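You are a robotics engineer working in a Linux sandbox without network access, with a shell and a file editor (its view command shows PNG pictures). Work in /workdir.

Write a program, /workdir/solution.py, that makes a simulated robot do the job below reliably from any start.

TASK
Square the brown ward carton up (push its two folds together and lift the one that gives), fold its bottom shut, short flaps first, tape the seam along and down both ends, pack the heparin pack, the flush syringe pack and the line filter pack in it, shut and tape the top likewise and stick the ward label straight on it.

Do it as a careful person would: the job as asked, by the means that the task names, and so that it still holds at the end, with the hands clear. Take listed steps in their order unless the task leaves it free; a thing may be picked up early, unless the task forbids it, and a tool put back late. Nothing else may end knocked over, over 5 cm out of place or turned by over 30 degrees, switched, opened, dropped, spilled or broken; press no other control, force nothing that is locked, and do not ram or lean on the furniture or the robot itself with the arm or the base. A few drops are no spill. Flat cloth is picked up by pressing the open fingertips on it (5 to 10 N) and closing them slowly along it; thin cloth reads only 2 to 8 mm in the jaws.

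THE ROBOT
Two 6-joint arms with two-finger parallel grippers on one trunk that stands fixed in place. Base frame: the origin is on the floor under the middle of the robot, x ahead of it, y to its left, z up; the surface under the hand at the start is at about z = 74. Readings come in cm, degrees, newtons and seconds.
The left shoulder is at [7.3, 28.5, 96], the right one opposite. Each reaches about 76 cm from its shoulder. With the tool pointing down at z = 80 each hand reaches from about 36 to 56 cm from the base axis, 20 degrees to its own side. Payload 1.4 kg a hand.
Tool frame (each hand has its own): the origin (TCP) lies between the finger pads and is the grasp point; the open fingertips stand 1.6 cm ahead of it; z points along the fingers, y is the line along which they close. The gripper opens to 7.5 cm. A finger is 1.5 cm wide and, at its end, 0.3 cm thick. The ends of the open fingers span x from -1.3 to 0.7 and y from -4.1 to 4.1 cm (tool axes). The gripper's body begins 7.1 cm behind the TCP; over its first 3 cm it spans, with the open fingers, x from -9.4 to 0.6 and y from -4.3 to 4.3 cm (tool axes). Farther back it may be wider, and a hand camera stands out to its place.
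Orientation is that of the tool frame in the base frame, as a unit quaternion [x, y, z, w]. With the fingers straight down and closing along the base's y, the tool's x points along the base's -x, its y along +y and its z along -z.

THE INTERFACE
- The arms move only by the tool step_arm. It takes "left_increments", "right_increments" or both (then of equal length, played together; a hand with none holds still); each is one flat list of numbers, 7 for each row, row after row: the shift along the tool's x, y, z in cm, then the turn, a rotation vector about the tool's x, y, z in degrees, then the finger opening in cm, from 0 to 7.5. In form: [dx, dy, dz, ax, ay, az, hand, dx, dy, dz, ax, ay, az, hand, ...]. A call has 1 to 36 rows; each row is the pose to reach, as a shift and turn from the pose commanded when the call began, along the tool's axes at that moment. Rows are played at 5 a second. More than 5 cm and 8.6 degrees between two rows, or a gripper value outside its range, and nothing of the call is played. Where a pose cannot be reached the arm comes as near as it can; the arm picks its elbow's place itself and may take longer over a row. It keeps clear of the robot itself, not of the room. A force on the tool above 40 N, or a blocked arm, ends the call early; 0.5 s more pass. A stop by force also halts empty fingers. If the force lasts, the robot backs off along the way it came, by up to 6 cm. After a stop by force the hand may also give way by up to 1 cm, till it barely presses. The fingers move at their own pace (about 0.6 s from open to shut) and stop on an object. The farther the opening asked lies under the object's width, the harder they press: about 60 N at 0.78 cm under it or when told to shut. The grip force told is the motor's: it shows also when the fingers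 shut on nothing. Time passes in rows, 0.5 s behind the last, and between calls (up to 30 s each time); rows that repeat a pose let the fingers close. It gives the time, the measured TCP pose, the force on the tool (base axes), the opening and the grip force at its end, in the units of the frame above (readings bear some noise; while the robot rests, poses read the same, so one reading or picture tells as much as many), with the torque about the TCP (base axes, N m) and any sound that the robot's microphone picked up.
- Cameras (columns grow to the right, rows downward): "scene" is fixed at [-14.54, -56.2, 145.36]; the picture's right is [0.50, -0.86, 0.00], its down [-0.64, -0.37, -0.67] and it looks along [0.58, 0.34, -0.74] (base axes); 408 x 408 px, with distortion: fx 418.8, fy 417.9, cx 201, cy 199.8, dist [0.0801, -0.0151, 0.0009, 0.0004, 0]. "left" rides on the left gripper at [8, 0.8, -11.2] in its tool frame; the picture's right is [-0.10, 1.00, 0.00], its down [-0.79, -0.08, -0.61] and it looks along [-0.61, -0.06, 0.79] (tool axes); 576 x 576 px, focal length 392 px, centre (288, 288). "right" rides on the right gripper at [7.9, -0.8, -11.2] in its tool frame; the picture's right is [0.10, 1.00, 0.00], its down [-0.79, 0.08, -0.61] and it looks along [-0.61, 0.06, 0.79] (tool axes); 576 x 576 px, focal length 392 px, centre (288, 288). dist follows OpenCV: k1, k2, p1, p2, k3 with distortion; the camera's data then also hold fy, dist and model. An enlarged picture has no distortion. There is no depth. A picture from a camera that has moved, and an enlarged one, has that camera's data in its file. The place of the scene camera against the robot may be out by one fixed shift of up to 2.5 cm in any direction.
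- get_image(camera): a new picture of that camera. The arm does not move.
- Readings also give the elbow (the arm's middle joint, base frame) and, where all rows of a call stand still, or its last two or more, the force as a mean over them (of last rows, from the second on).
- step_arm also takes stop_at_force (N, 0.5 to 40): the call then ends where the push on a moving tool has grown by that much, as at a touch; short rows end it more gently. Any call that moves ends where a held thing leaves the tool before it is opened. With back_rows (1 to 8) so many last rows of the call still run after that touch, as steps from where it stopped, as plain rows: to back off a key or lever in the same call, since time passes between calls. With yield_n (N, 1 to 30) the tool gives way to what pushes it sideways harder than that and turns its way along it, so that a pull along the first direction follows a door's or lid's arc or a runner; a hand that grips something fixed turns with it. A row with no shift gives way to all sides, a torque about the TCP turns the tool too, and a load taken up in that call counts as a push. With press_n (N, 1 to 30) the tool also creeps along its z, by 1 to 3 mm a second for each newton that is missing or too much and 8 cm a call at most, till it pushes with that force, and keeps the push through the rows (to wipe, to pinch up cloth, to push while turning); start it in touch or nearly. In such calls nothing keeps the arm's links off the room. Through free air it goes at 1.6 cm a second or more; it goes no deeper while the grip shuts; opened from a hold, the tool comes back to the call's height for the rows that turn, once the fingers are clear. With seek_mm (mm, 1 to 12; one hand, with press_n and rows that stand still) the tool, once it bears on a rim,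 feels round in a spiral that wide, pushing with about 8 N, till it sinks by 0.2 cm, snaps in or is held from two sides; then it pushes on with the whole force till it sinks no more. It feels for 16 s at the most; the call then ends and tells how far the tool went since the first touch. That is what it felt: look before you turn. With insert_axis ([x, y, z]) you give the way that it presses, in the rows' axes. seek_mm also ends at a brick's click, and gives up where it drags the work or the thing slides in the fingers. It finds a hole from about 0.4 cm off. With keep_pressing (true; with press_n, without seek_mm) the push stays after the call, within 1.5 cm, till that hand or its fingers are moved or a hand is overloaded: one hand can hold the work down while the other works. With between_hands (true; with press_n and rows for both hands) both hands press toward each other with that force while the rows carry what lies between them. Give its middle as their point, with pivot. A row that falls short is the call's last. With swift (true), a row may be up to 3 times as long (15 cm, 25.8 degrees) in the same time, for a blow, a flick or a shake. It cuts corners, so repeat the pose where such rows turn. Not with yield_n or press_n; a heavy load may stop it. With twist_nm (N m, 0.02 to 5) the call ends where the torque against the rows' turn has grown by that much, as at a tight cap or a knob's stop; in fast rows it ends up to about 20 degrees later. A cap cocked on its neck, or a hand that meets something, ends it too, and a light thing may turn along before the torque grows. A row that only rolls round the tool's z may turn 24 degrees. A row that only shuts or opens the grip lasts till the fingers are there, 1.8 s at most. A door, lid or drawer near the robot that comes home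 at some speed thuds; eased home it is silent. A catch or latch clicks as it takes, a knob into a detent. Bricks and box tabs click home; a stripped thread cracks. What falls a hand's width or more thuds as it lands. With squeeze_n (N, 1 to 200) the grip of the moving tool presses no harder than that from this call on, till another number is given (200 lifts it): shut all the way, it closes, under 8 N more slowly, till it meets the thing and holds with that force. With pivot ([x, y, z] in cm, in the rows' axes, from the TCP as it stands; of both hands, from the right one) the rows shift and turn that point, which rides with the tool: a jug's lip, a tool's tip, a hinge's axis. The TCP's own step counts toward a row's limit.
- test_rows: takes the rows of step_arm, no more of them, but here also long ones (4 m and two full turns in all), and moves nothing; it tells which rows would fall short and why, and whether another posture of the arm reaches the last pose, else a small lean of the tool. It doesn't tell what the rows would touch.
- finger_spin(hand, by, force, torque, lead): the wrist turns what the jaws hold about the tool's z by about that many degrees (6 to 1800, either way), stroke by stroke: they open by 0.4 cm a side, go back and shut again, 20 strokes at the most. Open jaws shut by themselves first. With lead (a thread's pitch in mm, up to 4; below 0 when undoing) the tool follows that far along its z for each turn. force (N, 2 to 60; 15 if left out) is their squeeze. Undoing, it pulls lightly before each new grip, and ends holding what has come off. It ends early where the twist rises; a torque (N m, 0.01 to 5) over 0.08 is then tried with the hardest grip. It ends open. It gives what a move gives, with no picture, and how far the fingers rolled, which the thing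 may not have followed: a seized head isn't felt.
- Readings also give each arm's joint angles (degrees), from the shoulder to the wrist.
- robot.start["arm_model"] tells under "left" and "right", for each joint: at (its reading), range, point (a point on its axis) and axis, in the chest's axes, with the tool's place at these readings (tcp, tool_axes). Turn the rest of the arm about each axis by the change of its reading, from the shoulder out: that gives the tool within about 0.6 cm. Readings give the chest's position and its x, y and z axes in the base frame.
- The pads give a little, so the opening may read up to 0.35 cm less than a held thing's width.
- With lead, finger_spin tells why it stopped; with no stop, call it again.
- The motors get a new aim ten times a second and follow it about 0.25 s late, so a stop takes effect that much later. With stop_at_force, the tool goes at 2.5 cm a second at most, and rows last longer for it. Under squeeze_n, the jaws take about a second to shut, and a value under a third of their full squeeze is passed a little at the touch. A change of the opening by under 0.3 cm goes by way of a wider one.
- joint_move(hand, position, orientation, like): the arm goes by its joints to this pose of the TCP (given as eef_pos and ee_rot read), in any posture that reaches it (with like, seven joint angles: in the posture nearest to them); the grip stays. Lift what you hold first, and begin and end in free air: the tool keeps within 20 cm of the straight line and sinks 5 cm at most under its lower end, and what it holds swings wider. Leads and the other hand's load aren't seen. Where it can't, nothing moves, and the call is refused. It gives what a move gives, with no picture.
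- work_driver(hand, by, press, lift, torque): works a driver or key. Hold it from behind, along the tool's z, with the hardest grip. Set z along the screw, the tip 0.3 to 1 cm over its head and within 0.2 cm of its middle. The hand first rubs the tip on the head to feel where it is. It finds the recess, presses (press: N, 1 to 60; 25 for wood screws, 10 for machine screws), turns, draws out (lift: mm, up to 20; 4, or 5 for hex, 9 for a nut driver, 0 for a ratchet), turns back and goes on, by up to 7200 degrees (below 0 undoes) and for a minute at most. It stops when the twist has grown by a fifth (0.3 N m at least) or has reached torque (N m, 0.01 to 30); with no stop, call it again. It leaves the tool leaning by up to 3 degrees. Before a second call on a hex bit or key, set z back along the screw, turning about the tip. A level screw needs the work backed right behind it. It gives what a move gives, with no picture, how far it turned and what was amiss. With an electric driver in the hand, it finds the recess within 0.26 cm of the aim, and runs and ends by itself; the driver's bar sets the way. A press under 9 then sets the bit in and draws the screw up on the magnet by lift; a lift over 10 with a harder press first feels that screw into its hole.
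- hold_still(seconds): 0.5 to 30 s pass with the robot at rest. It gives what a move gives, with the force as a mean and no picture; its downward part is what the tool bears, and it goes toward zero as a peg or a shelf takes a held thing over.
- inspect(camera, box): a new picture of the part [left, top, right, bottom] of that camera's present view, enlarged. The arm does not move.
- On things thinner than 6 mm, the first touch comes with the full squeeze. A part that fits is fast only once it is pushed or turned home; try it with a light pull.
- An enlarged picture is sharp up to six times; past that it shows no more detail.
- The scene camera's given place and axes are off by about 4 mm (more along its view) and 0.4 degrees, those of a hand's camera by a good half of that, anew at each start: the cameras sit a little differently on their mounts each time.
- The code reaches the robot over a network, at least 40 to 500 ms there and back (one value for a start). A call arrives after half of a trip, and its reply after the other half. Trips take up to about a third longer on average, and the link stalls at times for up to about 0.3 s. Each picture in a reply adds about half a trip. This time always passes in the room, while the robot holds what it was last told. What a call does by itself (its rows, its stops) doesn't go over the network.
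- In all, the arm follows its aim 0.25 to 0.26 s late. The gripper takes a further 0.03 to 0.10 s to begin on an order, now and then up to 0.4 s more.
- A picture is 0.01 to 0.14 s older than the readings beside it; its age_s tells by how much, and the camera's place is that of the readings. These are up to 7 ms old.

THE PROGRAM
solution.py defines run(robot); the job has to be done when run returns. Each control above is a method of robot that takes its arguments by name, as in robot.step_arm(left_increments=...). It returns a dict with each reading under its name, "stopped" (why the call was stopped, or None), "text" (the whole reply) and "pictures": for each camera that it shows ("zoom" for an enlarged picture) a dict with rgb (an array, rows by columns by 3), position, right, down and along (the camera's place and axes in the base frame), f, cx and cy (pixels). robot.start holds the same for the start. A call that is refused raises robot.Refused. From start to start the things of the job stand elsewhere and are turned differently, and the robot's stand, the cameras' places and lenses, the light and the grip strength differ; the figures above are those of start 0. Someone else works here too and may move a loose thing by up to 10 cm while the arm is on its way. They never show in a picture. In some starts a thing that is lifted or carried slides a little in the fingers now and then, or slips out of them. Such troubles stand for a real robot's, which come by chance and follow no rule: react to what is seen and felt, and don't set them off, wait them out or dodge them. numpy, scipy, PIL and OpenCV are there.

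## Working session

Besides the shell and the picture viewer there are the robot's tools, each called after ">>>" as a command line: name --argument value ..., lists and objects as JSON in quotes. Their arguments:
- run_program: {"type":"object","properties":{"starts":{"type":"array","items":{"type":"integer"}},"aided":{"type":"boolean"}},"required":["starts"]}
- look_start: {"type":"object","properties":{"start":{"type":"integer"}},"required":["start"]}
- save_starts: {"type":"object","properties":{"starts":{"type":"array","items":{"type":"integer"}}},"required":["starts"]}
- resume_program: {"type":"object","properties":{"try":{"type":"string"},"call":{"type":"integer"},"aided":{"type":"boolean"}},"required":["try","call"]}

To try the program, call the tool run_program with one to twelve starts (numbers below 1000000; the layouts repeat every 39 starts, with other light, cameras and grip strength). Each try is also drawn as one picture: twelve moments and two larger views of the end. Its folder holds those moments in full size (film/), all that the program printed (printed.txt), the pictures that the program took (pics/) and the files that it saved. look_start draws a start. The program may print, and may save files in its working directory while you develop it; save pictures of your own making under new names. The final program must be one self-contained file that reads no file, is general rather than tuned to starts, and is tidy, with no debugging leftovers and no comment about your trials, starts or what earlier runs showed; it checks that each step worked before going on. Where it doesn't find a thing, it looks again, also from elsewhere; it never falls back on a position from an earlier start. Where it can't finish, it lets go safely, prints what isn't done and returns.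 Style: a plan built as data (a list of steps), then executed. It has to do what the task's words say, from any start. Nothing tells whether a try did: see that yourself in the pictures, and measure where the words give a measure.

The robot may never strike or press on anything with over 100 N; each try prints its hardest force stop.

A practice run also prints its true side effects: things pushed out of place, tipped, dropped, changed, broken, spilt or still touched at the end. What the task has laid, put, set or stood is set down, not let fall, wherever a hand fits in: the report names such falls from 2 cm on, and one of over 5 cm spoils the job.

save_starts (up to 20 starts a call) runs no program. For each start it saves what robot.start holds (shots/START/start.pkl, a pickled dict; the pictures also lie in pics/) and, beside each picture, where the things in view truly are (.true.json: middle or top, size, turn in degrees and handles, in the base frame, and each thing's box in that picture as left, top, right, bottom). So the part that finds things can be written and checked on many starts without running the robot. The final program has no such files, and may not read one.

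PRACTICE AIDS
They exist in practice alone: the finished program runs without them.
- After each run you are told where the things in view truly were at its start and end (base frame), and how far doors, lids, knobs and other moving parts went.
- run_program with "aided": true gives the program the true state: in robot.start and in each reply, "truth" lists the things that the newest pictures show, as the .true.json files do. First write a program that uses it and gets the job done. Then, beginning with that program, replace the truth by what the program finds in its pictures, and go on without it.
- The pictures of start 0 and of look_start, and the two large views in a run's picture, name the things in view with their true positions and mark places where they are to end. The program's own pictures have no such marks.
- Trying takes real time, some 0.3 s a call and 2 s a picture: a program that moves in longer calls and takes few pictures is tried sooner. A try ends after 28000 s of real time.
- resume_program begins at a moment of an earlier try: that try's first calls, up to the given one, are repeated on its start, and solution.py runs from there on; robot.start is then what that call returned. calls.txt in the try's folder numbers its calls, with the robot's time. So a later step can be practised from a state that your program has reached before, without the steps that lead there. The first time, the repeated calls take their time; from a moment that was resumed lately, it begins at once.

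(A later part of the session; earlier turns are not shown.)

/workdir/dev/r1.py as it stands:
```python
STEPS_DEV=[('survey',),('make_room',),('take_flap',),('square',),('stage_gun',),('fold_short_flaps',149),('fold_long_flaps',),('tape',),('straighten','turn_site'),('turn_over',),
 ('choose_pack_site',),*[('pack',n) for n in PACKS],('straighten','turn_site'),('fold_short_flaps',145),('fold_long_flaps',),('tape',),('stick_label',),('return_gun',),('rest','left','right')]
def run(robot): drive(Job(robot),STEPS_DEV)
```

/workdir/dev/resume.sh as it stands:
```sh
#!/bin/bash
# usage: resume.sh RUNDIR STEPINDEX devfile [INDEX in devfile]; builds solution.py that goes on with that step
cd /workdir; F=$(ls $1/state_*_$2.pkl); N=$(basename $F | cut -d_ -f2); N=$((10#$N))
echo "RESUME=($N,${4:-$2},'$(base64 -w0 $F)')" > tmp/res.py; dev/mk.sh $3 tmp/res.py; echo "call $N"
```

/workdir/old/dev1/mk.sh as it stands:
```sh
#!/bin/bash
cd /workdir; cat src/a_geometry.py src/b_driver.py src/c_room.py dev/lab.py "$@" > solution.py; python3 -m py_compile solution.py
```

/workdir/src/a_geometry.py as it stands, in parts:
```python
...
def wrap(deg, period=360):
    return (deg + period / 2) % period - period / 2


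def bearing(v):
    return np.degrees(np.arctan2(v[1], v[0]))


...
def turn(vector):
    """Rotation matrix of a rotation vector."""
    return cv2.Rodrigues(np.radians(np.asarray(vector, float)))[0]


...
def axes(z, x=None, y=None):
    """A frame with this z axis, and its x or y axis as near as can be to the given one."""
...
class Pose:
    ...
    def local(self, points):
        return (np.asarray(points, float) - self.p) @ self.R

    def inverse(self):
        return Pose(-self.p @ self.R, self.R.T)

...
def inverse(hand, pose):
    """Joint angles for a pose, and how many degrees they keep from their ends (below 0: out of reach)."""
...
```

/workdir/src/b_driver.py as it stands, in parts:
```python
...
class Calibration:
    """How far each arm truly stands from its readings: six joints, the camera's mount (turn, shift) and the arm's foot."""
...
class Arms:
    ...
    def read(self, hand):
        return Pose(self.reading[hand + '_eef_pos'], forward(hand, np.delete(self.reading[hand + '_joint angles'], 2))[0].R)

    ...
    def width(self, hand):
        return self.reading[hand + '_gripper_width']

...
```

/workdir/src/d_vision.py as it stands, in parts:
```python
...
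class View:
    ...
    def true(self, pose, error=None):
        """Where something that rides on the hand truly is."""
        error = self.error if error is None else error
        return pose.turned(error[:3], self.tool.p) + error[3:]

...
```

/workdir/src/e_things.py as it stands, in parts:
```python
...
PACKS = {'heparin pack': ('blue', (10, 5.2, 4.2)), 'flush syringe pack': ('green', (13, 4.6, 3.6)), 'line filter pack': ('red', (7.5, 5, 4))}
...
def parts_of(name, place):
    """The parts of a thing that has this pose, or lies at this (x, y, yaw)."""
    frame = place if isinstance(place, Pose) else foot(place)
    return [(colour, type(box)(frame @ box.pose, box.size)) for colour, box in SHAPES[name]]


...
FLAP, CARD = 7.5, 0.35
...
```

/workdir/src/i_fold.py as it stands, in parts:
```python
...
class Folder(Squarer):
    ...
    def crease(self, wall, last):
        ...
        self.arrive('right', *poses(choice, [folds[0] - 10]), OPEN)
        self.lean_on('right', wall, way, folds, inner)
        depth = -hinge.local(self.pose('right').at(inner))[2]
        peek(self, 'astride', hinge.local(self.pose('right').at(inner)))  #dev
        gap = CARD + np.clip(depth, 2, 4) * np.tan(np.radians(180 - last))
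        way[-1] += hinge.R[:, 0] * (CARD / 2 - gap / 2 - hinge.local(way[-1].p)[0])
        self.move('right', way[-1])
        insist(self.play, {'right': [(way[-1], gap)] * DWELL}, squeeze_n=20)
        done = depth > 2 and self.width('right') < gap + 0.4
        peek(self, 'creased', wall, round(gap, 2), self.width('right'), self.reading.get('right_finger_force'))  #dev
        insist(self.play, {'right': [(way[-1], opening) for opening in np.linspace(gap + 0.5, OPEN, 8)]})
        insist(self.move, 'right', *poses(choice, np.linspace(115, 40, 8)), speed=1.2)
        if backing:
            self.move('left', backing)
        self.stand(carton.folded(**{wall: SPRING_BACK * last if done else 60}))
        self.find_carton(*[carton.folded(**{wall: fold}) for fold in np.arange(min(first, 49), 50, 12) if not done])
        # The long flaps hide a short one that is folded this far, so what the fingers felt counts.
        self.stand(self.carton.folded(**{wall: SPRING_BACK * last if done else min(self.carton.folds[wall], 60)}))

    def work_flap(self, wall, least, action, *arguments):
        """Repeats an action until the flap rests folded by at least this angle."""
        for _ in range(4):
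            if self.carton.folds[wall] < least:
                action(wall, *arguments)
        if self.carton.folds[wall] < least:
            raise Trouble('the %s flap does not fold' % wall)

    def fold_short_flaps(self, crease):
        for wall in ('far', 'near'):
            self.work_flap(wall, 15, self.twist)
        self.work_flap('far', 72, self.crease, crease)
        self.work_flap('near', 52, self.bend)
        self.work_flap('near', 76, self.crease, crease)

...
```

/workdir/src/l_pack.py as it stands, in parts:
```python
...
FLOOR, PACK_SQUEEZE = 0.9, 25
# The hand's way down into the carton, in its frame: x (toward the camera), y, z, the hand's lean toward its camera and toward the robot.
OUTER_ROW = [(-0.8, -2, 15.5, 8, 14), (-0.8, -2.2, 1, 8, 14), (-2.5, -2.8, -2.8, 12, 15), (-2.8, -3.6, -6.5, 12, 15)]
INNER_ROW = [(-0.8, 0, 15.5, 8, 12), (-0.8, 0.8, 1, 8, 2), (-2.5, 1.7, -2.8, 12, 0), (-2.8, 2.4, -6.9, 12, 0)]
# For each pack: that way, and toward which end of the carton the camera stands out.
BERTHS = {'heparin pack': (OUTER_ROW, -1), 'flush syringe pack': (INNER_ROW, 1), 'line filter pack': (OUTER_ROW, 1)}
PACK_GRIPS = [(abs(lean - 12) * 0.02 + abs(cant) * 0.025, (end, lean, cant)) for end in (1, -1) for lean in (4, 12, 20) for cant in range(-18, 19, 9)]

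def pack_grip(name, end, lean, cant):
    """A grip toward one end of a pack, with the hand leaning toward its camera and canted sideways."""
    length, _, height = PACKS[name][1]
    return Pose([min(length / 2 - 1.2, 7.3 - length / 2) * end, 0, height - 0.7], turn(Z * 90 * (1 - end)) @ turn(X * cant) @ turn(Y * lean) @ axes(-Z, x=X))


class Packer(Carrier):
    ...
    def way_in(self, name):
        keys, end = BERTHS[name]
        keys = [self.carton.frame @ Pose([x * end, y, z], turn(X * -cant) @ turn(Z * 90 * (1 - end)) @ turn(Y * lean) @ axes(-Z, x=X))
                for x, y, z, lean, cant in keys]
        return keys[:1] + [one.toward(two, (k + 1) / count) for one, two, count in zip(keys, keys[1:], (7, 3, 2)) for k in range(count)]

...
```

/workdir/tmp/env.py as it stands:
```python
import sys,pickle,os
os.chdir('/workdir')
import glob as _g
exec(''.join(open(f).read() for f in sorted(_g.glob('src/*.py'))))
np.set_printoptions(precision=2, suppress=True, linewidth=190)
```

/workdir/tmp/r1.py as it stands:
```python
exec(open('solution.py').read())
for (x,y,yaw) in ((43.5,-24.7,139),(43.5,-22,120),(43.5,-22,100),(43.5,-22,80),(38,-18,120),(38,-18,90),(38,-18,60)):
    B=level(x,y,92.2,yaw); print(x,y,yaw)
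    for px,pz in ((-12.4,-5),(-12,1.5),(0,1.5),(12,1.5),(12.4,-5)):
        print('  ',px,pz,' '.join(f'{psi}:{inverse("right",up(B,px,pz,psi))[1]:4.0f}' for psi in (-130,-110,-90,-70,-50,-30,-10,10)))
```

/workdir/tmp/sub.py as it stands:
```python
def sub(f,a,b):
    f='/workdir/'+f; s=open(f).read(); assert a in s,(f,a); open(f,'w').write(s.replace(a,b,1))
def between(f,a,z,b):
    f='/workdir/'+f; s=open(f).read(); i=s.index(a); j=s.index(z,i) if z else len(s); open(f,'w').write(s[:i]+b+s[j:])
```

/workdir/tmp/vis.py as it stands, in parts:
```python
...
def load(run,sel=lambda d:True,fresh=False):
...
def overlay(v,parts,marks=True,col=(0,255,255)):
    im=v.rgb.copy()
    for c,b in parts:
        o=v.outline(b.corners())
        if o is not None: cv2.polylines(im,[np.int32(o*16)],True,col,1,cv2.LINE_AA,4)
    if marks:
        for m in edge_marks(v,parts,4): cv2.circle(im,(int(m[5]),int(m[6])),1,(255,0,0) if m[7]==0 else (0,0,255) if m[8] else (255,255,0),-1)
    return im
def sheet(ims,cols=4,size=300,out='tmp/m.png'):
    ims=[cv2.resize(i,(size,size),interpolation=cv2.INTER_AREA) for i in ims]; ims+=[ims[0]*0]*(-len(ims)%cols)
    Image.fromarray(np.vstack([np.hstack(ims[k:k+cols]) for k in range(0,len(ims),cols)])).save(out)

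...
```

```bash
cd /workdir; cut -c1-220 runs/090_start22/printed.txt | sed -n 5,42p; grep -h -A1 "creased" runs/074_start22/printed.txt | cut -c1-230; ls runs/090_start22/pics | grep png | tail -22 | tr '\n' ' '; ls runs/090_start22 | grep state
```

```text
#281 carried l[39.0, -16.5, 79.5] r[40.6, -38.8, 79.5] b[32.2, -28.6, 79.5] [47.4, -26.8, 79.5] -86.0 90 bbf=90 fbf=90 lbf=90 ltf=-1 lw=87 rbf=93 rtf=1 rw=87
   carton [ 39.7 -27.9  94.2   2.7   0.1  -1.9   1.9   2.3] 213 0.95 ('miss', array([-0.1, -0.3,  0.1]), 'bbf=90 fbf=90 lbf=90 lw=87 rbf=93 rw=87')
   slide heparin pack right [60.53 -5.35] [60.53 -3.85] 0 room 1.9
   touch 0.2 -0.1   touch 0.6 -0.04   grip heparin pack [60.89 -3.69 46.33] -1 20 18 1.2
   take heparin pack 0.62
   carton [ 39.6 -28.1  94.6   4.4  -1.   -0.7   1.9   4.5] 128 0.68 ('miss', array([-0.2, -0.4,  0.5]), 'bbf=90 fbf=90 lbf=90 lw=87 rw=87')
  [0.25 0.23 0.08]  [0.06 0.44 0.02]  [0.13 0.48 0.05]   packed 50 {'heparin pack': (array([ 4.7, -3.7, -8. ]), -3, 0)}
== 11 pack #330 95s 
   slide flush syringe pack right [ 68.19 -10.22] [ 63.69 -10.22] 0 room 2.7
   touch 0.2 -0.1   touch 0.6 -0.08   grip flush syringe pack [ 63.87 -10.19  63.32] -1 20 18 1.5
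   take flush syringe pack 0.64
   carton [ 39.4 -27.9  93.6   4.2  -1.9   4.9   1.8   3.1] 125 0.73 ('miss', array([-0.4, -0.4,  0. ]), 'bbf=90 fbf=90 lw=87 rbf=93 rw=87')
  [0.09 0.1  0.2 ]  [0.15 0.1  0.31]  [ 0.04 -0.05  1.05]   carton [ 39.4 -27.8  93.8   4.   -2.3   5.9   1.8   2. ] 143 0.81 ('miss', array([-0.4, -0.3,  0.2]), 'bbf=90 fbf=90 lw=87 rbf=90 rw=87')
  [0.16 0.12 0.16]  [0.24 0.13 0.07]  [0.56 0.14 0.31]   packed 47 {'flush syringe pack': (array([-1.4,  2.3, -8.3]), -3, 0)}
== 12 pack #403 115s 
   slide line filter pack right [ 74.79 -29.55] [ 67.29 -29.55] 0 room 2.0
   touch 0.2 0.25   touch 0.6 0.27   touch 1.0 0.35   grip line filter pack [ 66.85 -29.31  64.08] -1 20 18 3.5
   take line filter pack 0.59
   carton [ 38.9 -28.3  93.1   4.5  -2.7   6.3   1.8  -1.1] 169 0.76 ('miss', array([-0.4, -0.7,  0.3]), 'bbf=90 fbf=90 lw=87 rbf=90 rw=87')
  [0.11 0.47 0.04]  [ 0.25  0.44 -0.  ]  [-0.04  0.57  0.65]   packed 31 {'line filter pack': (array([-4. , -4.2, -6.1]), 12, 40)}
== 13 pack #444 77s 
   clamp left [-0.84  0.   -0.54] [ 0.54 -0.   -0.84]
   clamp right [ 0.61 -0.2  -0.77] [-0.58  0.55 -0.6 ]
#457 carried l[40.6, -13.2, 79.5] r[47.2, -34.6, 79.5] b[36.7, -26.5, 79.5] [51.2, -21.3, 79.5] -73.0 90 bbf=90 btf=1 fbf=90 lbf=90 ltf=1 lw=87 rbf=90 rtf=1 rw=87
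   carton [ 43.6 -24.1 107.3   1.9   0.5   2.6   2.    1. ] 208 0.97 ('miss', array([-0.3, -0.2,  0.2]), 'bbf=90 fbf=90 lbf=90 lw=87 rbf=90 rw=87')
== 14 straighten #461 36s 
#467 pinched far [ 0. -2.  6.] [ 0.    0.17 -0.98] l[40.6, -12.7, 79.5] r[47.0, -34.1, 79.5] b[36.6, -25.9, 79.5] [51.1, -20.9, 79.5] -73.0 90 bbf=90 btf=1 ltf=1 lw=87 rbf=90 rtf=2 rw=87
#470 twisted 56 l[40.2, -12.7, 79.5] r[47.0, -34.0, 79.5] b[36.4, -26.0, 79.5] [50.8, -20.7, 79.5] -72.0 90 bbf=90 btf=1 ltf=1 lw=87 rbf=90 rtf=52 rw=87
   carton [ 43.6 -23.5 107.3   2.3   0.6  -0.1  29.3   1.5] 212 0.96 ('miss', array([-0.1, -0.1, -0.4]), 'bbf=90 lw=87 rbf=90 rtf=28 rw=87')
#483 pinched near [0. 4. 6.] [ 0.   -0.17 -0.98] l[40.3, -12.7, 79.5] r[47.0, -34.0, 79.5] b[36.5, -25.9, 79.5] [50.9, -20.7, 79.5] -73.0 90 bbf=90 btf=1 lw=87 rbf=90 rtf=28 rw=87
#486 twisted 55 l[40.5, -12.5, 79.5] r[46.8, -33.9, 79.5] b[36.4, -25.7, 79.5] [50.9, -20.7, 79.5] -73.0 90 bbf=90 btf=1 ltf=52 lw=87 rbf=90 rtf=28 rw=87
   carton [ 43.4 -23.1 106.8   1.7  28.5   0.2  29.5   0.9] 198 0.98 ('miss', array([-0.2, -0.1,  0.1]), 'bbf=90 ltf=28 lw=87 rbf=90 rtf=28 rw=87')
   backs [-0.9  -0.08 -0.42] [ 0.42  0.04 -0.91]
   crease (np.float64(-2.0), 10, 8) (np.float64(1.165976853547564), 'carton inner flap')
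#500 astride [-4.9  -2.14 -2.44] l[40.4, -11.5, 79.5] r[46.2, -33.1, 79.5] b[36.0, -24.6, 79.5] [50.7, -20.0, 79.5] -75.0 90 bbf=90 ltf=28 lw=87 rbf=90 rtf=115 rw=87
#503 creased far 2.06 4.6 16.3 l[40.4, -12.1, 79.5] r[46.5, -33.6, 79.5] b[36.2, -25.3, 79.5] [50.8, -20.4, 79.5] -74.0 90 bbf=90 ltf=28 lw=87 rbf=90 rtf=117 rw=87
   carton [ 43.3 -23.3 107.2   2.2  27.3  -0.7  61.1  -0. ] 239 1.0 ('miss', array([-0.2, -0.1,  0.7]), 'bbf=90 ltf=28 lw=87 rbf=90 rtf=91 rw=87')
   crease (np.float64(-2.0), 10, 8) (np.float64(1.0960372749332932), 'carton inner flap')
#320 creased far 2.32 2.35 1.8 l[41.0, -12.1, 79.5] r[46.6, -33.8, 79.5] b[36.4, -25.2, 79.5] [51.1, -20.7, 79.5] -76.0 90 bbf=90 ltf=28 lw=87 rbf=91 rtf=147 rw=87
   carton [ 43.7 -23.5 105.9   2.   27.5  -0.8  88.8   0.7] 252 0.98 ('miss', array([-0.2, -0.1,  0.9]), 'bbf=90 ltf=28 lw=87 rbf=91 rtf=92 rw=87')
--
#350 creased near 2.37 2.38 3.8 l[40.7, -11.7, 79.5] r[46.2, -33.4, 79.5] b[36.1, -24.7, 79.5] [50.8, -20.3, 79.5] -76.0 90 bbf=90 fbf=90 lbf=90 ltf=148 lw=87 rtf=89 rw=87
   carton [ 43.2 -22.2 103.8   2.1  87.3  -0.3  87.4   0.2] 192 0.97 ('miss', array([-0.1, -0.3,  0.4]), 'fbf=90 lbf=90 ltf=91 lw=87 rtf=89 rw=87')
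534_left.png 536_right.png 542_scene.png 545_scene.png 550_left.png 552_right.png 559_scene.png 562_scene.png 567_left.png 569_right.png 574_scene.png 577_scene.png 581_left.png 583_right.png 589_scene.png 592_scene.png 596_left.png 598_right.png 603_scene.png 606_scene.png 610_left.png 612_right.png state_276_11.pkl
state_330_12.pkl
state_403_13.pkl
state_444_14.pkl
state_461_15.pkl
```

```bash
cd /workdir; cat > tmp/t1.py <<'E'
exec(open('/workdir/tmp/vis.py').read())
for run in ('runs/086_start22','runs/089_start22','runs/090_start22'):
  for d in pickle.load(open(run+'/views.pkl','rb')):
    if d['step']!='pack' or d['hand']!='right': continue
    cal=Calibration(); cal.offset=d['cal'][0]; P=cal.true('right',Pose(*d['read']))
    for n in PACKS:
        t=d['T'][n]
        if n in d['fresh'] and t['centre'][2]>85:
            print(run[5:8],d['n'],n[:6],d['width'],'in tool',P.local(t['centre']).round(1),'tilt',t['tilt'],'yaw',round(wrap(t['yaw']-P.yaw,180)),t['foot_top_z'],'hand tilt',round(np.degrees(np.arccos(-P.R[2,2]))))
for n in PACKS:
    for lean in (12,20,34): print(n,lean,(Pose([min(PACKS[n][1][0]/2-1.2,7.3-PACKS[n][1][0]/2),0,PACKS[n][1][2]-.7],turn(Y*lean)@axes(-Z,x=X))).local([0,0,PACKS[n][1][2]/2]).round(1))
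E
python3 tmp/t1.py 2>&1 | grep -v Warn; P=runs/090_start22/pics; ls $P | grep png | head -40 | tr '\n' ' '
```

```text
086 308 hepari 5.53 in tool [-1.8 -0.   2. ] tilt 4 yaw -2 [96.3, 101.2] hand tilt 16
086 343 flush  4.82 in tool [0.9 0.4 1.4] tilt 34 yaw 9 [93.8, 104.0] hand tilt 15
086 391 line f 5.34 in tool [0.1 0.3 2.1] tilt 36 yaw 9 [94.2, 102.6] hand tilt 16
089 307 hepari 5.55 in tool [-1.4  0.   2.2] tilt 11 yaw -3 [95.3, 101.5] hand tilt 16
089 353 flush  4.83 in tool [0.6 0.5 1.5] tilt 25 yaw 6 [95.2, 102.8] hand tilt 14
089 403 line f 5.32 in tool [-1.6  0.4  1.7] tilt 25 yaw 5 [96.0, 102.1] hand tilt 16
090 309 hepari 5.43 in tool [-1.8  0.   2. ] tilt 12 yaw -4 [95.3, 101.8] hand tilt 16
090 353 flush  4.8 in tool [0.4 0.5 1.4] tilt 25 yaw 5 [95.2, 102.7] hand tilt 14
090 379 flush  4.58 in tool [0.7 0.4 1. ] tilt 34 yaw 5 [93.9, 104.6] hand tilt 14
090 425 line f 5.31 in tool [-1.   0.4  1.9] tilt 26 yaw 6 [95.2, 102.3] hand tilt 16
heparin pack 12 [-2.   0.   1.8]
heparin pack 20 [-1.7  0.   2.1]
heparin pack 34 [-1.1  0.   2.4]
flush syringe pack 12 [-0.6  0.   1.2]
flush syringe pack 20 [-0.4  0.   1.3]
flush syringe pack 34 [-0.   0.   1.4]
line filter pack 12 [-2.2  0.   1.8]
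line filter pack 20 [-2.   0.   2.1]
line filter pack 34 [-1.4  0.   2.5]
329_right.png 334_scene.png 336_left.png 338_right.png 343_right.png 350_right.png 353_right.png 363_right.png 365_left.png 385_right.png 390_right.png 397_right.png 400_right.png 409_right.png 413_left.png 435_right.png 437_left.png 460_right.png 464_right.png 472_right.png 475_right.png 483_right.png 485_left.png 503_right.png 516_scene.png 518_left.png 520_right.png 526_scene.png 529_scene.png 534_left.png 536_right.png 542_scene.png 545_scene.png 550_left.png 552_right.png 559_scene.png 562_scene.png 567_left.png 569_right.png 574_scene.png 
```

```bash
cd /workdir; cat > tmp/t1.py <<'E'
exec(open('/workdir/tmp/vis.py').read())
V=load('runs/090_start22',lambda d:d['step']=='pack' and 330<=d['n']<=444); ims=[]
for v in V:
    d=v.rec; print(d['n'],d['hand'],d['width'],end='; ')
    places,c=d['job']
    if d['n'] in (353,379,425):
        n='line filter pack' if d['n']>400 else 'flush syringe pack'
        ims.append(overlay(v,parts_of(n,v.tool@pack_grip(n,1,20,0).inverse()),False))
    elif d['hand']=='left' and d['n']>350 or d['n'] in (403,444): ims.append(v.rgb)
sheet(ims,4,400)
E
python3 tmp/t1.py 2>&1 | grep -v Warn
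```

```text
330 right 6.44; 335 right 0.0; 342 right 0.0; 345 right 7.49; 353 right 4.8; 357 left 4.98; 379 right 4.58; 381 left 4.98; 403 right 5.8; 407 right 0.0; 414 right 0.0; 417 right 7.45; 425 right 5.31; 427 left 4.98; 444 right 6.17; 
```

View /workdir/tmp/m.png

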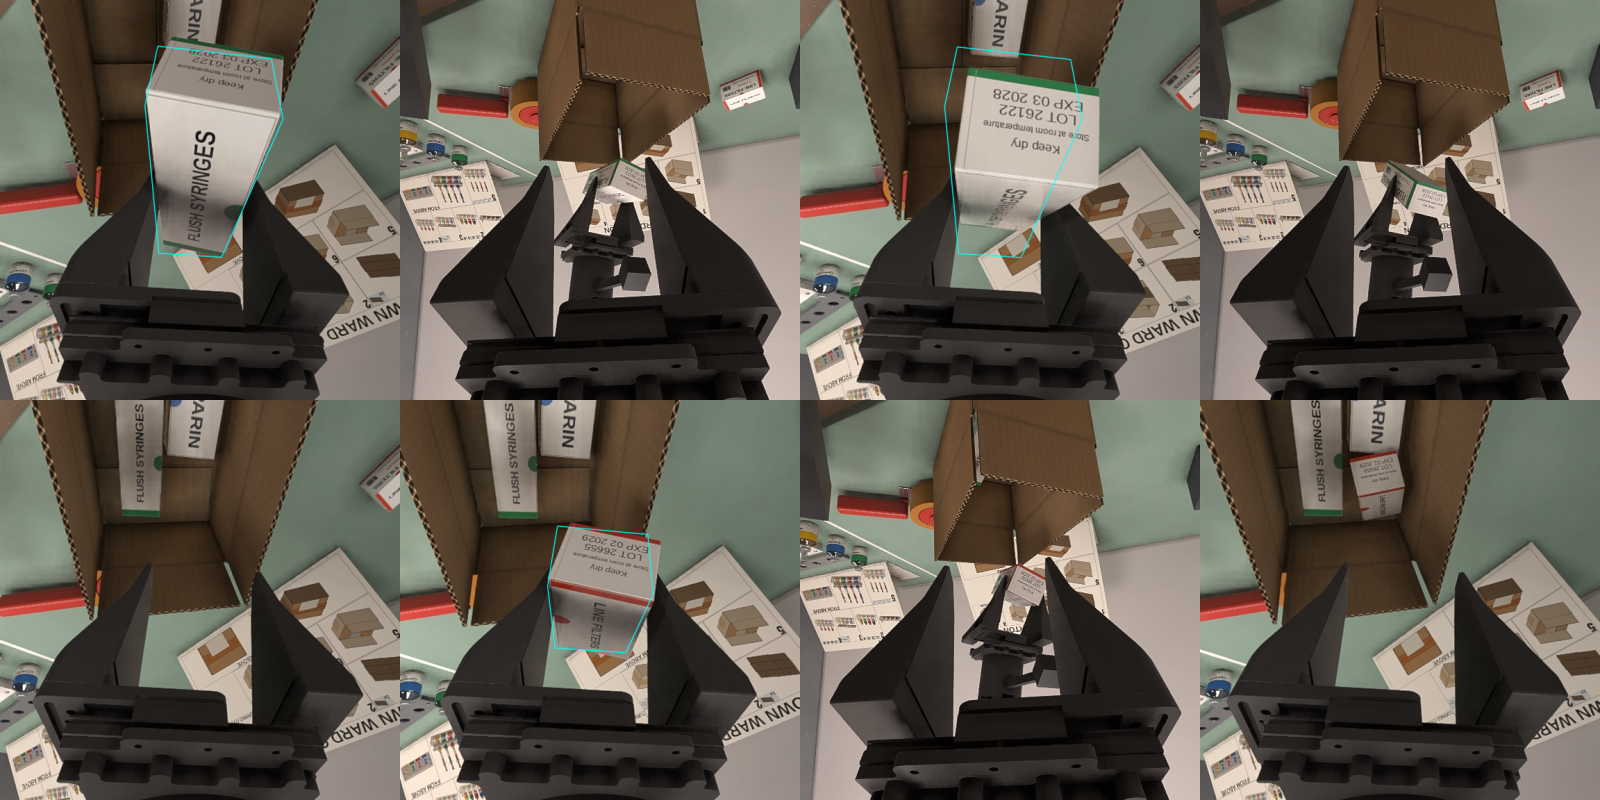

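```bash
cd /workdir; for r in runs/0[5-9]*; do grep -h -A2 -E "^#[0-9]+ (creased|bent)" $r/printed.txt | grep -E "creased|bent|carton" | sed -E 's/ [lrb]\[[^]]*\]//g; s/\[[0-9., -]*\] -?[0-9.]+ [0-9]+ //; s/carton \[([^]]*)\].*\]\), /-> /' | tr '\n' ' ' | sed "s/#/\n${r:5:3} #/g"; done | grep -E "creased" | cut -c1-200 | tail -40
```

```text
071 #124 creased far 2.06 2.09 3.4 bbf=-1 btf=1 fbf=-1 ftf=1 lbf=28 lw=85 rbf=155 rw=85    -> 'lbf=28 lw=87 rbf=107 rw=87') 
071 #154 creased near 2.05 2.1 2.8 bbf=-1 btf=1 fbf=-1 ftf=1 lbf=152 lw=87 rbf=92 rw=87    carton [ 42.  -20.9 143.   -4.8  87.3   0.8  88.7  -1.9] 44 0.19     carton [ 47.  -31.3 172.1  -4.7  86.2  -
072 #129 creased far 2.13 2.12 3.3 bbf=-1 btf=1 fbf=-1 ftf=1 lbf=28 lw=84 rbf=155 rw=84    -> 'lbf=28 lw=87 rbf=104 rw=87') 
073 #125 creased far 2.13 2.14 3.4 bbf=-1 btf=1 fbf=-1 ftf=1 lbf=28 lw=85 rbf=154 rw=85    -> 'lbf=28 lw=87 rbf=105 rw=87') 
073 #153 creased near 2.07 2.13 3.6 bbf=-1 btf=1 fbf=-1 ftf=1 lbf=152 lw=88 rbf=93 rw=88    -> 'lbf=94 lw=87 rbf=93 rw=87') 
074 #320 creased far 2.32 2.35 1.8 bbf=90 ltf=28 lw=87 rbf=91 rtf=147 rw=87    -> 'bbf=90 ltf=28 lw=87 rbf=91 rtf=92 rw=87') 
074 #350 creased near 2.37 2.38 3.8 bbf=90 fbf=90 lbf=90 ltf=148 lw=87 rtf=89 rw=87    -> 'fbf=90 lbf=90 ltf=91 lw=87 rtf=89 rw=87') 
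090 #503 creased far 2.06 4.6 16.3 bbf=90 ltf=28 lw=87 rbf=90 rtf=117 rw=87    -> 'bbf=90 ltf=28 lw=87 rbf=90 rtf=91 rw=87')    crease (np.float64(-2.0), 10, 8) (np.float64(1.0960372749332932), 'carto
090 #518 creased far 2.32 2.88 16.5 bbf=90 ltf=28 lw=87 rbf=90 rtf=138 rw=87    -> 'bbf=90 ltf=28 lw=87 rbf=90 rtf=90 rw=87')    crease (np.float64(-2.0), 10, 8) (np.float64(1.1031802635985015), 'cart
090 #533 creased far 2.43 2.84 17.0 bbf=90 ltf=28 lw=87 rbf=90 rtf=138 rw=87    -> 'bbf=90 ltf=28 lw=87 rbf=90 rtf=91 rw=87')    crease (np.float64(-2.0), 10, 8) (np.float64(1.0905253785072564), 'cart
090 #547 creased far 2.42 2.86 16.3 bbf=90 ltf=28 lw=87 rbf=90 rtf=138 rw=87    -> 'bbf=90 ltf=28 lw=87 rbf=90 rtf=91 rw=87') 
```

```bash
cd /workdir; cat > tmp/e1.py <<'E'
from sub import *
f='src/l_pack.py'
between(f,"# The hand's way down","# For each pack",'''# The hand's way down into the carton, in its frame: x (toward the camera), y, z, the hand's lean toward its camera and toward the robot, its turn.
OUTER_ROW = [(-0.8, -2, 15.5, 8, 14, 0), (-0.8, -2.4, 1, 8, 14, 0), (-2.4, -3.6, -2.8, 12, 15, 0), (-2.9, -4.2, -6.2, 12, 15, 0)]
INNER_ROW = [(-0.8, 0, 15.5, 8, 12, 0), (-0.8, 1, 1, 8, 2, 4), (-2.3, 2.7, -2.8, 12, 0, 6), (-2.7, 3, -6.6, 12, 0, 4)]
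''')
sub(f,"for cant in range(-18, 19, 9)","for cant in (-10, 0, 10)")
sub(f,"7.3 - length / 2","7.9 - length / 2")
sub(f,"turn(Z * 90 * (1 - end)) @ turn(Y * lean) @ axes(-Z, x=X))\n                for x, y, z, lean, cant in keys]","turn(Z * (90 * (1 - end) + yaw)) @ turn(Y * lean) @ axes(-Z, x=X))\n                for x, y, z, lean, cant, yaw in keys]")
f='src/i_fold.py'
sub(f,"""        done = depth > 2 and self.width('right') < gap + 0.4
""","""        reached = min(last, 180 - bearing([min(depth, 4), self.width('right') - CARD])) * (depth > 2)
        done = reached > 128
""")
sub(f,"SPRING_BACK * last if done else 60}","SPRING_BACK * reached if done else 60}")
sub(f,"SPRING_BACK * last if done else min(","SPRING_BACK * reached if done else min(")
sub(f,"self.work_flap('near', 76,","self.work_flap('near', 72,")
sub('dev/r1.py',"145","140")
E
PYTHONPATH=tmp python3 tmp/e1.py; dev/resume.sh runs/074_start22 12 dev/r1.py 10
```

```text
call 276
```

>>> resume_program --try "074_start22" --call 276 --aided true

```text
start 22: the program ran to its end; ended at 1398 s after 366 calls; force stops 0; side effects: none; picture: runs/091_start22/film.png
truly, at the start (base frame, cm): brown ward carton middle [51.3, -27.7, 74.2], turned -133.0 degrees; heparin pack middle [60.4, -4.8, 76.1], turned -135.0 degrees; brown ward carton inside top [47.9, -24.5, 81.8], turned -133.0 degrees; flush syringe pack middle [67.6, -9.9, 75.8], turned -116.0 degrees; line filter pack middle [73.7, -28.7, 76.0], turned 63.0 degrees; ward label middle [79.2, -13.8, 81.5], turned -128.0 degrees; brown ward carton back bottom flap middle [34.4, -32.4, 75.1], turned to 0.0 degrees (shut 90.0, open 0.0); brown ward carton back wall middle [41.1, -38.7, 75.1], turned to 178.0 degrees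 (shut 90.0, open 0.0); brown ward carton front bottom flap middle [44.6, -21.5, 74.2], turned to 0.0 degrees (shut 90.0, open 0.0); brown ward carton left bottom flap middle [47.3, -19.2, 74.8], turned to 0.0 degrees (shut 90.0, open 0.0); red tape gun middle [26.2, -54.9, 76.9], turned -41.0 degrees; brown ward carton back top flap middle [47.7, -44.9, 75.1], turned to 0.0 degrees (shut 90.0, open 0.0); brown ward carton left wall middle [53.7, -25.2, 74.8], turned to 2.0 degrees (shut 90.0, open 0.0); brown ward carton front top flap middle [58.0, -34.0, 74.2], turned to 0.0 degrees (shut 90.0, open 0.0); brown ward carton left top flap middle [60.1, -31.1, 74.8], turned to 0.0 degrees (shut 90.0, open 0.0)
truly, at the end (base frame, cm): brown ward carton middle [48.6, -18.5, 79.5], turned -52.0 degrees; ward label middle [79.2, -13.8, 81.5], turned -128.0 degrees; label feeder middle [81.2, -15.4, 77.7], turned -128.0 degrees; brown ward carton front top flap middle [45.5, -20.8, 84.8], turned to 90.3 degrees (shut 90.0, open 0.0); brown ward carton right top flap middle [47.0, -29.0, 84.4], turned to 90.0 degrees (shut 90.0, open 0.0); brown ward carton left top flap middle [38.0, -17.3, 84.4], turned to 90.0 degrees (shut 90.0, open 0.0); brown ward carton back top flap middle [39.4, -25.5, 84.8], turned to 90.1 degrees (shut 90.0, open 0.0); brown ward carton left wall middle [35.7, -14.3, 79.5], turned to 89.8 degrees (shut 90.0, open 0.0); brown ward carton back wall middle [36.4, -27.9, 79.5], turned to 90.2 degrees (shut 90.0, open 0.0)
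truly, parts that move: brown ward carton back bottom flap turns from 90 (shut) to 0 (open) degrees: 0 at the start, 0 to 90.1 on the way, 89.9 at the end; brown ward carton back wall turns from 90 (shut) to 0 (open) degrees: 178 at the start, 90.2 to 178 on the way, 90.2 at the end; brown ward carton front bottom flap turns from 90 (shut) to 0 (open) degrees: 0 at the start, 0 to 90.2 on the way, 90.1 at the end; brown ward carton left bottom flap turns from 90 (shut) to 0 (open) degrees: 0 at the start, 0 to 89.9 on the way, 89.8 at the end; brown ward carton back top flap turns from 90 (shut) to 0 (open) degrees: 0 at the start, -1.4 to 90.4 on the way, 90.1 at the end; brown ward carton left wall turns from 90 (shut) to 0 (open) degrees: 2 at the start, 2 to 89.8 on the way, 89.8 at the end; brown ward carton front top flap turns from 90 (shut) to 0 (open) degrees: 0 at the start, 0 to 90.4 on the way, 90.3 at the end; brown ward carton left top flap turns from 90 (shut) to 0 (open) degrees: 0 at the start, -0.8 to 135.6 on the way, 90 at the end
 127.6   0.1  81.1  44.4  84.2  44.4] 232 0.96 ('miss', array([ 0. , -0.2,  0.2]), 'btf=46 ftf=46 ltf=87 lw=90 rbf=90 rtf=87 rw=90')
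   take tape gun 0.01
   gun in hand [-0.3  -0.3  -0.5  -0.38  0.   -1.12] [-0.03 -0.03  0.1  -0.19  2.27 -0.07] [0.38 0.38 0.43 1.23 1.66 1.41] 32 0.71 [-0.04 -0.09 -0.06] ('miss', array([-0.4, -0.1,  0.4]), 89)
#587 shut [ 8.34 -0.07 -0.54] l[35.6, -14.2, 79.5] r[49.2, -32.0, 79.5] b[36.3, -27.7, 79.5] btf=90 ftf=90 ltf=90 lw=90 rtf=90 rw=90
 -14.2,-5.1: -0.4 -0.3 0.0; -12.4,-4.8: 0.5 0.1 -0.1;  ! 590 ['heard: rip']
 -12.4,-4.6: -0.0 0.1 -0.1 rip;  ! 591 ['heard: rip']
 -12.4,-3.6: -0.1 0.1 0.1 rip; -12.4,-2: 0.1 -0.0 0.0;  ! 593 ['heard: rip']
 -12.4,0.2: -0.6 0.2 -0.5 rip;  ! 594 ['heard: rip']
 -12.05,1.2: -4.1 -0.2 -0.0 rip; -11.2,1.6: -3.7 -0.3 0.4; -8,1.6: -0.6 0.6 0.4;  ! 597 ['heard: rip']
 -4,1.6: 1.6 0.1 0.3 rip;  ! 598 ['heard: rip, rip']
 0.5,1.6: 0.5 -0.1 0.3 rip rip;#599 half r[49.2, -32.0, 79.5] b[36.3, -27.8, 79.5] btf=90 ftf=90 ltf=91 rtf=91 rw=90
   hold [ 3.  -5.7  0.6] [-0.7   0.3  -0.64] (np.float64(1.8130780894118348), 'carton outer wall')
  ! 606 ['heard: rip']
 3.5,1.6: 0.1 0.2 0.2 rip;  ! 607 ['heard: rip, rip']
 7,1.6: -0.0 0.3 0.1 rip rip;  ! 608 ['heard: rip, rip']
 10.5,1.6: 0.2 -0.0 0.2 rip rip; 13.4,1: -0.5 0.1 0.8; 13,-1: 0.2 -0.3 0.3;  ! 611 ['heard: rip']
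 12.3,-1.3: 0.1 -0.3 0.0 rip;  ! 612 ['heard: rip']
 12.3,-3: 0.1 0.1 -0.1 rip;  ! 613 ['heard: rip']
 12.3,-4.6: 0.1 0.1 -0.1 rip; 12.3,-4.7: 0.2 0.0 -0.1;#615 down l[35.7, -14.3, 79.5] r[49.3, -32.0, 79.5] b[36.4, -27.9, 79.5] btf=90 ftf=90 ltf=90 lw=90 rtf=90 rw=90
 13.2,-4.8: 0.8 -0.3 -0.6; 13.5,-4.8: 0.8 0.2 -0.7; 15.3,-4.8: 1.3 0.1 -0.7; 18,-5.5: 1.1 -0.0 -0.9; 20.5,-6: 1.0 -0.2 -0.7;  ! 621 ['heard: snap']
 23,-6.5: 0.9 -0.3 -0.6 snap;   carton [ 42.6 -23.4 127.9   0.2  90.   90.   90.   90. ] 250 0.99 ('miss', array([ 0.1, -0.3,  0.3]), 'btf=90 ftf=90 ltf=90 lw=90 rtf=90 rw=90')
   carton [ 42.2 -23.7 126.3   0.3  90.   90.   90.   90. ] 113 0.89 ('miss', array([-0.3, -0.6, -1.3]), 'btf=90 ftf=90 ltf=90 lw=90 rtf=90 rw=90')
   tape ##################### ###########........
== 17 tape #635 441s 
   carton [ 42.4 -23.5 127.8   0.2  90.   90.   90.   90. ] 245 0.99 ('miss', array([-0.1, -0.3,  0.2]), 'btf=90 ftf=90 ltf=90 lw=90 rtf=90 rw=90')
   label way right ((30, 15, -90), 15) [ 0.  -2.8  0.6] 90.0 0.7
TROUBLE 642 stick_label no hand can take the label to the carton ['stick_label:2238', 'peel_label:2189', 'choose_label_way:2183']
```

```bash
cd /workdir; ls; ls runs | tail -5; wc -l src/*.py dev/*.py; cat dev/r1.py; cat dev/mk.sh; cat dev/resume.sh
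```

```text
__pycache__
data.pkl
dev
old
pics
runs
shots
solution.py
src
start0
tmp
views.pkl
087_start22
088_start22
089_start22
090_start22
091_start22
   258 src/a_geometry.py
   179 src/b_driver.py
   160 src/c_room.py
   246 src/d_vision.py
   204 src/e_things.py
   164 src/f_scene.py
    97 src/g_slide.py
   228 src/h_square.py
   144 src/i_fold.py
   262 src/j_tape.py
    69 src/k_turn.py
   121 src/l_pack.py
   133 src/m_label.py
    45 dev/dry.py
    68 dev/fake.py
    92 dev/harness.py
    24 dev/p1.py
     3 dev/r1.py
     5 dev/r2.py
     6 dev/v3.py
    20 dev/v4.py
     3 dev/x1.py
    16 dev/x2.py
  2547 total
STEPS_DEV=[('survey',),('make_room',),('take_flap',),('square',),('stage_gun',),('fold_short_flaps',149),('fold_long_flaps',),('tape',),('straighten','turn_site'),('turn_over',),
 ('choose_pack_site',),*[('pack',n) for n in PACKS],('straighten','turn_site'),('fold_short_flaps',140),('fold_long_flaps',),('tape',),('stick_label',),('return_gun',),('rest','left','right')]
def run(robot): drive(Job(robot),STEPS_DEV)
#!/bin/bash
cd /workdir; cat src/*.py dev/harness.py "$@" > solution.py; python3 -m py_compile solution.py
#!/bin/bash
# usage: resume.sh RUNDIR STEPINDEX devfile [INDEX in devfile]; builds solution.py that goes on with that step
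cd /workdir; F=$(ls $1/state_*_$2.pkl); N=$(basename $F | cut -d_ -f2); N=$((10#$N))
echo "RESUME=($N,${4:-$2},'$(base64 -w0 $F)')" > tmp/res.py; dev/mk.sh $3 tmp/res.py; echo "call $N"
```

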